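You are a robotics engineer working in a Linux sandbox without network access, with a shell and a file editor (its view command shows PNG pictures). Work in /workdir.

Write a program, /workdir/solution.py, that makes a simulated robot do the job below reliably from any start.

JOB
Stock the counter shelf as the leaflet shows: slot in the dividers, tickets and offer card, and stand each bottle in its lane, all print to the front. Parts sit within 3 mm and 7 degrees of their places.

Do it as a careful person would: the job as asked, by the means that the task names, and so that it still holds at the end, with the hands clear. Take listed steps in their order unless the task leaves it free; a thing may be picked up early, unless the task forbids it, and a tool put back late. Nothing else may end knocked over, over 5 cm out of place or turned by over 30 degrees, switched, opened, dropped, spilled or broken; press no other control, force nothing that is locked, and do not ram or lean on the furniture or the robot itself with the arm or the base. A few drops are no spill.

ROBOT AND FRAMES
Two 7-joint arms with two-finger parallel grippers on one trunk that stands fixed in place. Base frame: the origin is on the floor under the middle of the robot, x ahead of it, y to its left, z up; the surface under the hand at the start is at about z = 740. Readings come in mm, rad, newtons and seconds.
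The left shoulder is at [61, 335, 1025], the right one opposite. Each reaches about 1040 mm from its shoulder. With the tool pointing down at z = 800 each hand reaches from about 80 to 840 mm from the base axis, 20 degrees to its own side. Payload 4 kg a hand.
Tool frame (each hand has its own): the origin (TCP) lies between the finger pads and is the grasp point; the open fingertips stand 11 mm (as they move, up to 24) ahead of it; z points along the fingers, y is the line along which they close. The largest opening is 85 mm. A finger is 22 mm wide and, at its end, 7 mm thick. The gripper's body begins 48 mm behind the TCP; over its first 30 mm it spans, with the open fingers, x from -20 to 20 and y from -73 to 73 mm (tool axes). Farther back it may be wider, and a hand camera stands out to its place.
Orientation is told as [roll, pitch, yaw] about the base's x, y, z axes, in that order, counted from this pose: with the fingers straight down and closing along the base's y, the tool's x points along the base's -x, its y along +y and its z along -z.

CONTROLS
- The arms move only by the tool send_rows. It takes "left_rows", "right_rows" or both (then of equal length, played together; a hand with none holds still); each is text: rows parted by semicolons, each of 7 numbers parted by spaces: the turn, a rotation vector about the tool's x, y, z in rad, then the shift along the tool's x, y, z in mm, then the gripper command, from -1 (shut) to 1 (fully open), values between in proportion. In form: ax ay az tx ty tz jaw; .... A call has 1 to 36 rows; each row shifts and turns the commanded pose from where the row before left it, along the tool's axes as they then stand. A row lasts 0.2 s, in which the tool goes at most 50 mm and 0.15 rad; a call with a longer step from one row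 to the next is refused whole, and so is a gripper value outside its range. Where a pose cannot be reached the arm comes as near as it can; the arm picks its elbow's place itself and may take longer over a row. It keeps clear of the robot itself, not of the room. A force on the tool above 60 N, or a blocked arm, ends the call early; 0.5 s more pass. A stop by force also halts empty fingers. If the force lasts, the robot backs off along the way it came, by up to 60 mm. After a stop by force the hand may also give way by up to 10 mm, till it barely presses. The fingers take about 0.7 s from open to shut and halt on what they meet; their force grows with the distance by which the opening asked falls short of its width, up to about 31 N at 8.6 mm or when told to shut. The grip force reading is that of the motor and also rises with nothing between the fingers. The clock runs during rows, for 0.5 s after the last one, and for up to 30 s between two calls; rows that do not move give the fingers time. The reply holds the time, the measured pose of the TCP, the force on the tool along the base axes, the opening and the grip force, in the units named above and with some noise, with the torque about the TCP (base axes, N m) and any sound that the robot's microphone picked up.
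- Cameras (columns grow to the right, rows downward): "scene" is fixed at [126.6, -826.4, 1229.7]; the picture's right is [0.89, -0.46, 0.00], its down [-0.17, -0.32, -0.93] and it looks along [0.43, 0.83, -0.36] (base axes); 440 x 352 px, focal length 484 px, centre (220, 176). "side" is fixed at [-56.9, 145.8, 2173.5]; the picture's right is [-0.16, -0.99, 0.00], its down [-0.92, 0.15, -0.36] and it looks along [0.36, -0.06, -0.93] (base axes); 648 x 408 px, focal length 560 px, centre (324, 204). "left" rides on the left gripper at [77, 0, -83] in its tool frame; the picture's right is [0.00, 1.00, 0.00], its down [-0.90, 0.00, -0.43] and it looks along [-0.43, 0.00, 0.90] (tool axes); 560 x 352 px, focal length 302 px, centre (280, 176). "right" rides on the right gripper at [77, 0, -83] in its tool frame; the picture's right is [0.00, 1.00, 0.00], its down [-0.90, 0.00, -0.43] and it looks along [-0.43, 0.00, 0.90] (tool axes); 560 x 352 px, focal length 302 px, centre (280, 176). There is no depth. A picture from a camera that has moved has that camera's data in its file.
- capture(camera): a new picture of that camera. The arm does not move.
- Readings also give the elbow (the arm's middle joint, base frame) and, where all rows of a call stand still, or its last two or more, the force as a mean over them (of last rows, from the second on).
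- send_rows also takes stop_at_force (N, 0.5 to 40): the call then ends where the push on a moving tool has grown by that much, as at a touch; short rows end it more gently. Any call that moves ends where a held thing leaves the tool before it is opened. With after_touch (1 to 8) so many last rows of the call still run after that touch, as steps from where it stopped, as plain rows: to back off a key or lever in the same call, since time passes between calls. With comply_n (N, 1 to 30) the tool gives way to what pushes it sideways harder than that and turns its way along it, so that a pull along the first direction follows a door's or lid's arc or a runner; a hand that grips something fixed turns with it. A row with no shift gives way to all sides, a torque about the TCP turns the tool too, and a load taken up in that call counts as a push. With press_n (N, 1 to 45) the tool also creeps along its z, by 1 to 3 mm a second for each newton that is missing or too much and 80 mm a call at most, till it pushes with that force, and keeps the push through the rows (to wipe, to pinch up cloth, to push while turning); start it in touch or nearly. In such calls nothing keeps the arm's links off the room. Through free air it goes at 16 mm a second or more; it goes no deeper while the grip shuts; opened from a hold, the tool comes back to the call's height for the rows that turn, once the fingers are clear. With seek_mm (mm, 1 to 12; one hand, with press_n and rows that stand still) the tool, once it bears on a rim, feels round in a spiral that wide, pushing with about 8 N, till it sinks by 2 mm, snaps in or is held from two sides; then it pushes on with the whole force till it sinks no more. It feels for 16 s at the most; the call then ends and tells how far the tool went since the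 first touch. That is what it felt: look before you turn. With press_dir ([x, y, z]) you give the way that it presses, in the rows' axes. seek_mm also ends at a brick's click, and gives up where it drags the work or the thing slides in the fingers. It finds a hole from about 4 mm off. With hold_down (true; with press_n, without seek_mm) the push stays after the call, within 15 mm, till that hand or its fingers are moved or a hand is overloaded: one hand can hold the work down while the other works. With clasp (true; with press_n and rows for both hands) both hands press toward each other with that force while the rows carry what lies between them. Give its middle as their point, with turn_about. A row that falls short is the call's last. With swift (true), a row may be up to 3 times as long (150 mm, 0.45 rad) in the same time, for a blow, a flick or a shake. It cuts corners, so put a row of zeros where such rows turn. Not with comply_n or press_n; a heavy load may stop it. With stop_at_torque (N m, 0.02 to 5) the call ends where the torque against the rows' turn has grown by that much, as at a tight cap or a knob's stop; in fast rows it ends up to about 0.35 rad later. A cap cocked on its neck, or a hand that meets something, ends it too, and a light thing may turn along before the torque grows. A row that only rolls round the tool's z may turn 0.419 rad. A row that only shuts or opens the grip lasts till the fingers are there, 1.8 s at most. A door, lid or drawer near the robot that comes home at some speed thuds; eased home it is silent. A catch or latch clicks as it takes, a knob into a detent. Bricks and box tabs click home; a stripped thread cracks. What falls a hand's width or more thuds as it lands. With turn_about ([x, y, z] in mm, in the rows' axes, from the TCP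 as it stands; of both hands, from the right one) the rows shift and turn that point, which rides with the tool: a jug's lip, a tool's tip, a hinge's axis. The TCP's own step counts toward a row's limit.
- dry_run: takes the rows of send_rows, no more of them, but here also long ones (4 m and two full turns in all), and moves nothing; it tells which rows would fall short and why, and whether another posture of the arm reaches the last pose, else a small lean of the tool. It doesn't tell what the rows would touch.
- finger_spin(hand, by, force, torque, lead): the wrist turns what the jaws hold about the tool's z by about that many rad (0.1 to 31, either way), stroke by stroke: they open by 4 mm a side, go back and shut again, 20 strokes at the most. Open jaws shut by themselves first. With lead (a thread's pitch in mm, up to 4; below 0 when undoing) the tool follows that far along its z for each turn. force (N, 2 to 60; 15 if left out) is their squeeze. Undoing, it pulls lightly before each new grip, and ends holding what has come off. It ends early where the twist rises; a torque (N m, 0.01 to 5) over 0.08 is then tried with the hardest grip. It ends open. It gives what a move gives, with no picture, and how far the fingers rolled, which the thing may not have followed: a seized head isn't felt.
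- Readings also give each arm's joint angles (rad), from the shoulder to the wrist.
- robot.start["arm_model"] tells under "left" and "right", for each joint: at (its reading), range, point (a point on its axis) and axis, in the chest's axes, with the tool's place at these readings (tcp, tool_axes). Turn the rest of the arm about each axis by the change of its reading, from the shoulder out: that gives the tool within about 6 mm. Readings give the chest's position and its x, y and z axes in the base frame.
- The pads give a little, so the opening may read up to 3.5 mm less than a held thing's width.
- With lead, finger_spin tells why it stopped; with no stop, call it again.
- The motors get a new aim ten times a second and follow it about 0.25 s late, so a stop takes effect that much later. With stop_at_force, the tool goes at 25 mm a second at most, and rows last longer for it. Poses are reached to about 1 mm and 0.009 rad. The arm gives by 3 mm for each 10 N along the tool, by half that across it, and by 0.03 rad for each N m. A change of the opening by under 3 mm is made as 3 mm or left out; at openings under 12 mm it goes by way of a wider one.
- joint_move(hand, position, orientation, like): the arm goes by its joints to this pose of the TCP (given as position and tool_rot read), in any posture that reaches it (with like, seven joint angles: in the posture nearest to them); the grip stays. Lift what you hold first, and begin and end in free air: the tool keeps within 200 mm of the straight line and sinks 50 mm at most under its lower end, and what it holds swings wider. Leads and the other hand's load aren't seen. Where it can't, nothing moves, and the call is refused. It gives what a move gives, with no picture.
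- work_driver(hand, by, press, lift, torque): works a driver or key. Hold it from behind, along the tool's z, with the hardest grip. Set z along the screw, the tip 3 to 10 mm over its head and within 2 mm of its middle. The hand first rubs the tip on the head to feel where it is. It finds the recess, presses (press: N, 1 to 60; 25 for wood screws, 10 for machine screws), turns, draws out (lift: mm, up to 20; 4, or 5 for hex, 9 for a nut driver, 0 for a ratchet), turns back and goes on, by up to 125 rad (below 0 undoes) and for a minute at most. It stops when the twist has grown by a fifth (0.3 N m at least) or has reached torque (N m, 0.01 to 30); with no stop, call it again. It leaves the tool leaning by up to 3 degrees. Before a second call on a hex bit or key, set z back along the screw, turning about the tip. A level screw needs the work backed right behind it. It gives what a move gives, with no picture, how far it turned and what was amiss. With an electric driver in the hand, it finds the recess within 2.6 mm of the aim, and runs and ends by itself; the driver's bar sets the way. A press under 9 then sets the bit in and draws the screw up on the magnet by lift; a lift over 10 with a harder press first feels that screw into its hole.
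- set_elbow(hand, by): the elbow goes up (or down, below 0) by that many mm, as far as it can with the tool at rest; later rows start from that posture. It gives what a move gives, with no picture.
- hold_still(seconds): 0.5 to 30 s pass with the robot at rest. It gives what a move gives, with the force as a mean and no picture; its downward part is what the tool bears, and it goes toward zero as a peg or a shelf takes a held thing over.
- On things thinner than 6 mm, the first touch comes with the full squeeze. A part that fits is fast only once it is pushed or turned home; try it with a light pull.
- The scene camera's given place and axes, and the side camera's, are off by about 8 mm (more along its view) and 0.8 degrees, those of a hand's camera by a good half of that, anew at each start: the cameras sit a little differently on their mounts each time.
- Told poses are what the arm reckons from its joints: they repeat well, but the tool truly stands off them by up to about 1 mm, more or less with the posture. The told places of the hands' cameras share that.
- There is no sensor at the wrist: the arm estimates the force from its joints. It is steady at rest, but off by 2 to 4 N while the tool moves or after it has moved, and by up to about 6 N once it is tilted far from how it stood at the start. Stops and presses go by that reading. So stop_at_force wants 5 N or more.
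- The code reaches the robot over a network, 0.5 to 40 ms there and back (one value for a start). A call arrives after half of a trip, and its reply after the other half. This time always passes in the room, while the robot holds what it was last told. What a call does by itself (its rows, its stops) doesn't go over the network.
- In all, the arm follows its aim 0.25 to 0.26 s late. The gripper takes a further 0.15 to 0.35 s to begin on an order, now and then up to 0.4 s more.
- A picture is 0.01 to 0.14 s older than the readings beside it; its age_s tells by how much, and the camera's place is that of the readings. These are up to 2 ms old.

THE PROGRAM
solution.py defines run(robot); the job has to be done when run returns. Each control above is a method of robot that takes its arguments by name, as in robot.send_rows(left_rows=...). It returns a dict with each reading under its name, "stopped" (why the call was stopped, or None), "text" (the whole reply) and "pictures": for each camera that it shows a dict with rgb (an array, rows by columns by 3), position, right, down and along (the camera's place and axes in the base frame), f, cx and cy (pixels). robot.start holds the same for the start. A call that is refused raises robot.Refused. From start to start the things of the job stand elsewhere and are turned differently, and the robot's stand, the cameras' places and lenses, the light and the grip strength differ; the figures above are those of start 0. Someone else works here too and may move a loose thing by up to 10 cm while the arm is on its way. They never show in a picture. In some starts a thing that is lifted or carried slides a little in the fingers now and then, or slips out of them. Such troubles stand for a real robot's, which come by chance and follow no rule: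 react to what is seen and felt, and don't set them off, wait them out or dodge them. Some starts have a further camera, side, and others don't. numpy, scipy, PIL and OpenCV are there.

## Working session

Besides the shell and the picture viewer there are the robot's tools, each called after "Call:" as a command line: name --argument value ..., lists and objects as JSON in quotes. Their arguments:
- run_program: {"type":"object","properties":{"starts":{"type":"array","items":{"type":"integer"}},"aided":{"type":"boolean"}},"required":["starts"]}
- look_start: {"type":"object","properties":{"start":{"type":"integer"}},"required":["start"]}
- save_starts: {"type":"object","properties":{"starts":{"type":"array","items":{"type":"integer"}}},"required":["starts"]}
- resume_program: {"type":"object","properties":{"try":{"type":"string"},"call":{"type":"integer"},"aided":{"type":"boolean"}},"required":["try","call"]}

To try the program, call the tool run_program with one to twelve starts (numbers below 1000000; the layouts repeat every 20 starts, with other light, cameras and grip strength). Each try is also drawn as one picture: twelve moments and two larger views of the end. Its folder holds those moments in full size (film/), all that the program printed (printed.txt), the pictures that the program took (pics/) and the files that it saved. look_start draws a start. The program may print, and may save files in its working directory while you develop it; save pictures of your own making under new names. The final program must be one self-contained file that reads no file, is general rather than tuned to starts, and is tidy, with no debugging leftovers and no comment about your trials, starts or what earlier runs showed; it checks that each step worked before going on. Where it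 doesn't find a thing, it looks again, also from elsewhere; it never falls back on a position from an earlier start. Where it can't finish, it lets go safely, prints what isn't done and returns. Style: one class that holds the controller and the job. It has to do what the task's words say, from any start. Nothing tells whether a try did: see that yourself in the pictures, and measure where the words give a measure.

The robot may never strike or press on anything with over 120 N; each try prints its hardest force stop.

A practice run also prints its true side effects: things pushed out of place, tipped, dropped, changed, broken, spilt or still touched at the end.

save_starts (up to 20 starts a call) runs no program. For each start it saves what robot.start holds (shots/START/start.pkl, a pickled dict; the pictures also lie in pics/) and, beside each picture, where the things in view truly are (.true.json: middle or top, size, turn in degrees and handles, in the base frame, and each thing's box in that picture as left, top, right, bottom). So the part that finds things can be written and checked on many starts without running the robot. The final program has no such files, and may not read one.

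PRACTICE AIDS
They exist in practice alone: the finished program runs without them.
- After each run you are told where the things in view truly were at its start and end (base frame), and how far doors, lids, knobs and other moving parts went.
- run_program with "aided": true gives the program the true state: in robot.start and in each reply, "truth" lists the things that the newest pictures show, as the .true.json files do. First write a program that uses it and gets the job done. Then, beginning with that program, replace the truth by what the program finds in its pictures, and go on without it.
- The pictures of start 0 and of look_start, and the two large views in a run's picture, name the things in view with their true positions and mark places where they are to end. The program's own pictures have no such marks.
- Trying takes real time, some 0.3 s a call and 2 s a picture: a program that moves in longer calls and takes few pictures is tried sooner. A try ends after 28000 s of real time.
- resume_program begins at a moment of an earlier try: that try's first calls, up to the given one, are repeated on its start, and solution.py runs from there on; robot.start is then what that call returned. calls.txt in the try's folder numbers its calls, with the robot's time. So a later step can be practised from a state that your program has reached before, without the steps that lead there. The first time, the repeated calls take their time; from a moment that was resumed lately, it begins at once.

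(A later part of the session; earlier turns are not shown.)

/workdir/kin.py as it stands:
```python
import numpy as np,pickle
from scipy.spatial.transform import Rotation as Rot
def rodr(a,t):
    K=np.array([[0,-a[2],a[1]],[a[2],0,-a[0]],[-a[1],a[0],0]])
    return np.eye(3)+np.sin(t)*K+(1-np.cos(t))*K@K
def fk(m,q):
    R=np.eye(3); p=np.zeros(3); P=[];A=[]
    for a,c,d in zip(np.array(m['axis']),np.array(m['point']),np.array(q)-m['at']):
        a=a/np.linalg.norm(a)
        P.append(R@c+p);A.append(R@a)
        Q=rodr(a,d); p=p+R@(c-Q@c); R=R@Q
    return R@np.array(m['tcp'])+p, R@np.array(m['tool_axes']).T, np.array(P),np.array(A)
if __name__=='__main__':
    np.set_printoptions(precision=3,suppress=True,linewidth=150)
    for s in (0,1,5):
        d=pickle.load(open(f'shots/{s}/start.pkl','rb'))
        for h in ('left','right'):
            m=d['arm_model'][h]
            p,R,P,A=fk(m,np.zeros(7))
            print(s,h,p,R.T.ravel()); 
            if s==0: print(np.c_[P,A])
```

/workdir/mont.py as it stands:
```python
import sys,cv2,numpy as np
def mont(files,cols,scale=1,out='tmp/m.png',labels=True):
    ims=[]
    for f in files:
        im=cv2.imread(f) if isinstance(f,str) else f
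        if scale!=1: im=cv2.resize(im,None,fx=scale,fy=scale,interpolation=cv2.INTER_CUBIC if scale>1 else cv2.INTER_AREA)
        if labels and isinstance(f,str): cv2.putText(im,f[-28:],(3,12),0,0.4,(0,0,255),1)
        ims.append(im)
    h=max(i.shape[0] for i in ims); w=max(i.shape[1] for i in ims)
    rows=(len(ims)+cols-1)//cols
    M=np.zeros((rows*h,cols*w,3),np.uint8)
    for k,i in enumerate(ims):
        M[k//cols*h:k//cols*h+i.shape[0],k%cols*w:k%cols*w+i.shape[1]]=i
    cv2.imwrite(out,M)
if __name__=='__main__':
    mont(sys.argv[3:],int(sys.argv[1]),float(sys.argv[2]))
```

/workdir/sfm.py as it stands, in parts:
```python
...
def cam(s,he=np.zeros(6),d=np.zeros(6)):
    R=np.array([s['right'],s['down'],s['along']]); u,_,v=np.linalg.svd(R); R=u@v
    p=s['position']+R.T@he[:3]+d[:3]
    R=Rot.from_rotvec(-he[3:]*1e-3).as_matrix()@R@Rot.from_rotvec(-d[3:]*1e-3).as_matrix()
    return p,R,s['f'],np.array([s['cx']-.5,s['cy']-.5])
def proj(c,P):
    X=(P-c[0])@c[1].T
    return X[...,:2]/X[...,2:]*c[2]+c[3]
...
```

View /workdir/tmp/m.png

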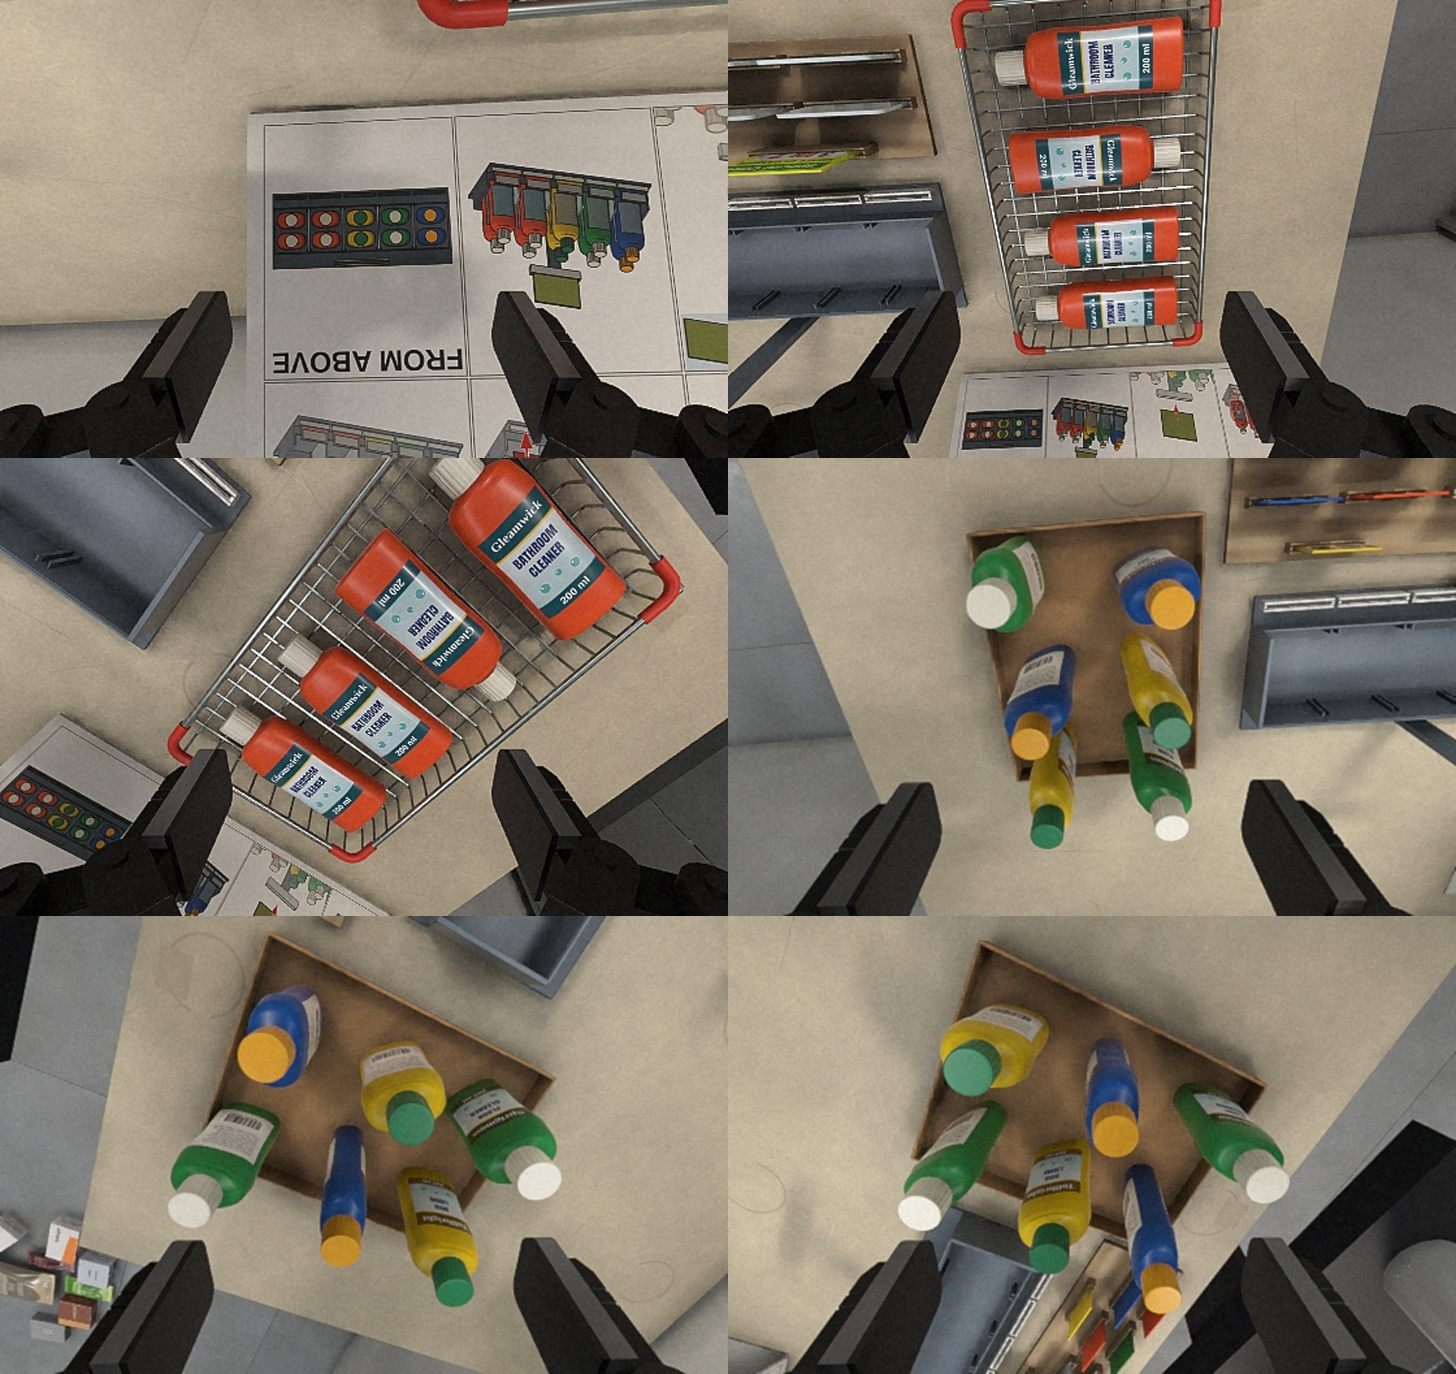

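```bash
cd /workdir && python -c "
import pickle,cv2,numpy as np
from mont import mont
from sfm import *
ims=[]
for s in (0,3,5,6,9,13,15,17,19):
    d=pickle.load(open(f'shots/{s}/start.pkl','rb'))
    if 'side' not in d['pictures']: print(s,'no side'); continue
    p=d['pictures']['side']; c=cam(p)
    X,Y=np.meshgrid(np.arange(1100,0,-3.),np.arange(750,-750,-3.),indexing='ij')
    U=proj(c,np.dstack([X,Y,X*0+740])).astype(np.float32)
    im=cv2.remap(p['rgb'][:,:,::-1].copy(),U[...,0],U[...,1],cv2.INTER_CUBIC)
    for x in range(200,1100,200): cv2.putText(im,str(x),(2,(1100-x)//3),0,.35,(0,0,255))
    cv2.putText(im,str(s),(240,14),0,.5,(0,0,255)); ims.append(im)
mont(ims,3,1,'tmp/m.png')
m=d['arm_model']['left']; print(m['range']); print(d['arm_model']['right']['range'])
from kin import fk
p,R,P,A=fk(m,np.zeros(7)); print(np.c_[P,A],p,R)
p,R,P,A=fk(d['arm_model']['right'],np.zeros(7)); print(np.c_[P,A],p,R)
"
```

```text
[[-3.05433, 3.05433], [-2.19911, 2.19911], [-3.05433, 3.05433], [0.03491, 2.53073], [-3.05433, 3.05433], [-2.04204, 2.04204], [-3.05433, 3.05433]]
[[-3.05433, 3.05433], [-2.19911, 2.19911], [-3.05433, 3.05433], [0.03491, 2.53073], [-3.05433, 3.05433], [-2.04204, 2.04204], [-3.05433, 3.05433]]
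[[  60.    330.   -128.4     0.      0.     -1.  ]
 [  60.    335.41    0.     -0.      1.      0.  ]
 [  60.02  341.78  210.44   -0.      0.      1.  ]
 [  59.98  335.38  420.75   -0.      1.     -0.  ]
 [  59.97  328.93  629.2    -0.     -0.      1.  ]
 [  59.99  328.81  735.13   -0.      1.     -0.  ]
 [  59.99  328.69  902.53   -0.     -0.      1.  ]] [  60.01  328.77 1044.63] [[-1.  0. -0.]
 [-0. -1. -0.]
 [-0. -0.  1.]]
[[  60.   -330.   -128.4     0.      0.      1.  ]
 [  59.99 -335.35    0.      0.      1.      0.  ]
 [  59.99 -341.76  210.37   -0.      0.     -1.  ]
 [  60.01 -335.41  420.8    -0.      1.     -0.  ]
 [  60.04 -328.96  629.21   -0.     -0.     -1.  ]
 [  60.06 -328.81  735.2     0.      1.     -0.  ]
 [  60.12 -328.65  902.7    -0.      0.     -1.  ]] [  60.11 -328.71 1044.7 ] [[-1. -0.  0.]
 [ 0. -1. -0.]
 [ 0. -0.  1.]]
```

View /workdir/tmp/m.png

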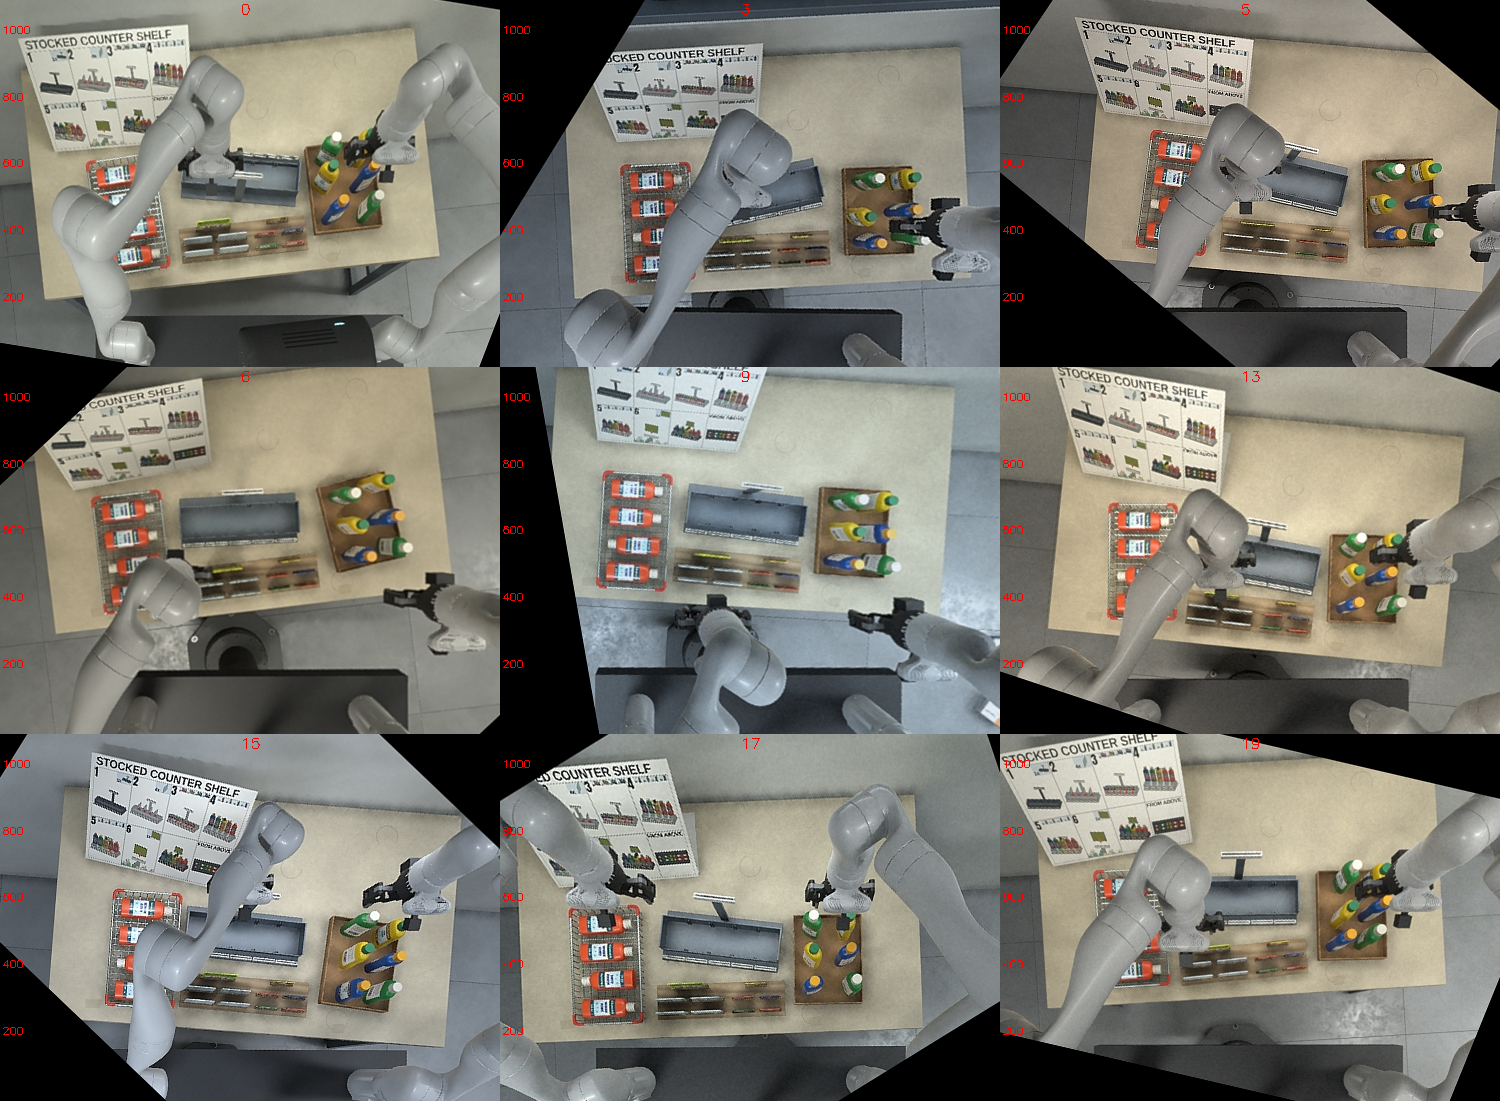

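```bash
cd /workdir && python -c "
import pickle,numpy as np
S=pickle.load(open('runs/005_start11/shots.pkl','rb'))
for i in (5,6,11,12):
  print(i,[t for t in (S[i]['truth'] or []) if 'bath' in t['name']])
S=pickle.load(open('runs/004_start11/shots.pkl','rb'))+S
for s in S[::3]:
  L=s['last'];h=s['hand']
  sh=np.array([60,335 if h=='left' else -335,1025.]); e=np.array(L[h+'_elbow'])-sh
  from scipy.spatial.transform import Rotation as Rot
  R=Rot.from_euler('xyz',L[h+'_tool_rot']).as_matrix()@np.diag([-1,1,-1]); w=np.array(L[h+'_position'])-309.5*R[:,2]-sh
  n=w/np.linalg.norm(w); u=np.array([0,0,1])-n*n[2]; u/=np.linalg.norm(u); v=np.cross(u,n)
  print(h,np.round(w),'swivel',round(np.degrees(np.arctan2(e@v,e@u))),np.round(L[h+'_joint angles'],2))
"; cat e4.py | head -30
```

```text
5 []
6 []
11 []
12 []
left [ 441. -316.  264.] swivel 20 [ 0.35  0.65 -0.49  1.23  0.3   1.33  2.31]
left [ 393. -370.  286.] swivel 12 [ 0.58  0.6  -0.3   1.2   0.17  1.37  1.43]
left [ 517. -308.  287.] swivel -7 [ 0.61  0.74  0.2   0.9  -0.13  1.5  -0.51]
left [ 447. -211.  114.] swivel 15 [ 0.19  0.71 -0.39  1.64  0.33  0.85  2.38]
left [ 375. -214.  101.] swivel 0 [ 0.53  0.59  0.04  1.88 -0.03  0.66  1.04]
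left [ 407. -215.  114.] swivel -16 [ 0.78  0.64  0.47  1.79 -0.38  0.8  -0.19]
left [ 512. -308.  240.] swivel 10 [ 0.44  0.77 -0.21  1.03  0.14  1.36  2.47]
right [386. 408. 286.] swivel -37 [ 0.43  0.77 -0.86  1.09  0.56  1.5   1.24]
right [520. 360. 287.] swivel -20 [ 0.48  0.88 -0.38  0.68  0.28  1.61 -0.67]
right [459. 259. 114.] swivel -47 [-0.01  0.99 -1.01  1.5   0.88  1.16  2.03]
right [383. 254. 100.] swivel -26 [ 0.16  0.75 -0.65  1.77  0.6   0.83  0.52]
right [420. 257. 114.] swivel -11 [ 0.36  0.69 -0.28  1.65  0.24  0.84 -0.69]
right [511. 363. 239.] swivel -45 [ 0.32  0.98 -0.9   0.85  0.71  1.56  2.25]
left [458. -94.  99.] swivel 5 [ 0.12  0.66 -0.11  1.75  0.65  0.26  2.31]
left [460.   0. 113.] swivel 11 [-0.22  0.65 -0.3   1.76  0.59  0.31  2.58]
left [363. -31. 233.] swivel 13 [-0.44  0.31 -0.64  1.9   0.22  1.    2.05]
left [451.   6. 232.] swivel 2 [-0.05  0.43 -0.04  1.64  0.02  1.07  0.01]
left [ 220. -335.  260.] swivel 24 [ 0.32  0.43 -0.92  1.74  0.37  1.16  1.78]
left [ 321. -371.  232.] swivel 9 [ 0.69  0.52 -0.24  1.51  0.13  1.13 -0.18]
left [ 271. -435.  135.] swivel 16 [ 0.77  0.71 -0.39  1.56  0.31  0.94  0.31]
left [  86. -436.  114.] swivel 17 [ 1.06  0.64 -0.47  1.83  1.04  0.97  0.9 ]
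left [ 535. -354.  257.] swivel 36 [ 0.37  0.96 -0.7   0.7   0.81  1.36  2.31]
left [ 535. -355.  257.] swivel 36 [ 0.38  0.96 -0.7   0.7   0.81  1.36  2.32]
right [562.  25. 290.] swivel -52 [-0.41  0.88 -1.15  1.06  0.61  1.92  2.59]
right [490.  26. 303.] swivel -14 [-0.22  0.5  -0.44  1.34  0.21  1.34 -0.22]
right [353.  72. 214.] swivel -22 [-0.51  0.42 -0.92  1.94  0.4   0.98  1.4 ]
right [439.  81. 214.] swivel -30 [-0.4   0.61 -0.91  1.67  0.53  1.13  1.71]
def run(robot):
    e=Ex(robot); L='left'; Rr='right'
    def brief(): return {k:v for k,v in e.last.items() if k not in('pictures','truth','text') and 'joint' not in k and 'elbow' not in k and 'chest' not in k}
    def tr(name,near):
        T=[t for t in e.last['truth'] if name in t['name']]
        return min(T,key=lambda t:np.linalg.norm(np.array(t['centre'])-near))
    def rel(h,name):
        p,R=e.pose(h); t=tr(name,p+[0,0,-40]); print('   REL',np.array(t['centre'])-p,t['yaw'],t['tilt'],'w',e.last[h+'_grip_width'],e.last[h+'_gripper_force'],'F',e.last[h+'_ft_force'],e.last[h+'_torque'],e.last['stopped'], [x for x in e.last['text'].split('\n') if 'sound' in x]); return t
    pass
    e.go(Rr,([400,-450,1080],(0,0,0)))
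    for n in range(3):
        t=tr('divider',[0,0,800]); c=np.array(t['centre']); o=(t['yaw']+180,0,0)
        e.go(L,([*c[:2],900],o),jaw=-.55); e.go(L,([*c[:2],850],o),still=4)
        t=tr('divider',c); c=np.array(t['centre']); o=(t['yaw']+180,0,0)
        e.go(L,([*c[:2],850],o),([*c[:2],806],o),step=20,still=1)
        e.go(L,([*c[:2],806],o),jaw=-1); rel(L,'divider')
        e.go(L,([*c[:2],840],o),([*c[:2],900],o),step=20); rel(L,'divider')
        for k in range(2):
            s=tr('counter',c); a=s['yaw']+90; p=np.array(s['centre'])+Rot.from_euler('z',a,degrees=True).apply([0,102.3-68.2*n,0]); o=(a%180 if a>90 else a,0,0)
            e.go(L,([*p[:2],900-30*k],o),step=30,still=2); t=rel(L,'divider')
        e.go(L,([*p[:2],803],o),step=10,stop_at_force=8); rel(L,'divider')
        e.go(L,(e.pose(L)[0],o),jaw=-.6,still=2); e.go(L,([*p[:2],900],o))
        print('   PLACED',tr('divider',p),p)
    0 and print(robot.dry_run(left_rows='0 0 0 -100 0 0 1; 0 0 -1 0 0 0 1; 0 0 3 0 0 0 1; 0 0 0 0 0 -400 1'))
    e.go(L,([400,350,1080],(0,0,0)))
    for name in ('toilet','floor','dish'):
        t=tr(name,[0,0,800]); c=np.array(t['centre']); o=((t['yaw']+90)%180-190 if 0 else (t['yaw']+90+200)%180-200,0,0)
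        e.go(Rr,([*c[:2],1000],o),jaw=.1); e.go(Rr,([*c[:2],945],o),still=4)
        t=tr(name,c); c=np.array(t['centre'])
        e.go(Rr,([*c[:2],945],o),([*c[:2],897],o),step=20,still=1)
```

```bash
cd /workdir
python -c "
import pickle,cv2,numpy as np
from mont import mont
from sfm import *
S=pickle.load(open('runs/005_start11/shots.pkl','rb')); he=pickle.load(open('runs/004_start11/fit.pkl','rb'))[4][:12]; print(he)
s=S[11]; c=cam(s,he[:6])
X,Y=np.meshgrid(np.arange(590,410,-.25),np.arange(460,230,-.25),indexing='ij')
U=proj(c,np.dstack([X,Y,X*0+761])).astype(np.float32)
im=cv2.remap(s['rgb'][:,:,::-1].copy(),U[...,0],U[...,1],cv2.INTER_CUBIC)
for y in range(240,460,20): cv2.putText(im,str(y),((460-y)*4,12),0,.4,(255,0,0)); cv2.line(im,((460-y)*4,0),((460-y)*4,25),(255,0,0))
for x in range(420,590,20): cv2.putText(im,str(x),(2,(590-x)*4),0,.4,(255,0,0)); cv2.line(im,(0,(590-x)*4),(25,(590-x)*4),(255,0,0))
s=S[41]
mont([im,cv2.resize(s['rgb'][::-1,::-1,::-1][:,90:470].copy(),None,fx=2.04,fy=2.04,interpolation=cv2.INTER_CUBIC)],2,1,'tmp/m.png')
"
```

```text
[-0.08  1.37 -9.43  3.39  1.34 -0.66 -1.52 -4.01  9.09  8.29  6.56  6.62]
```

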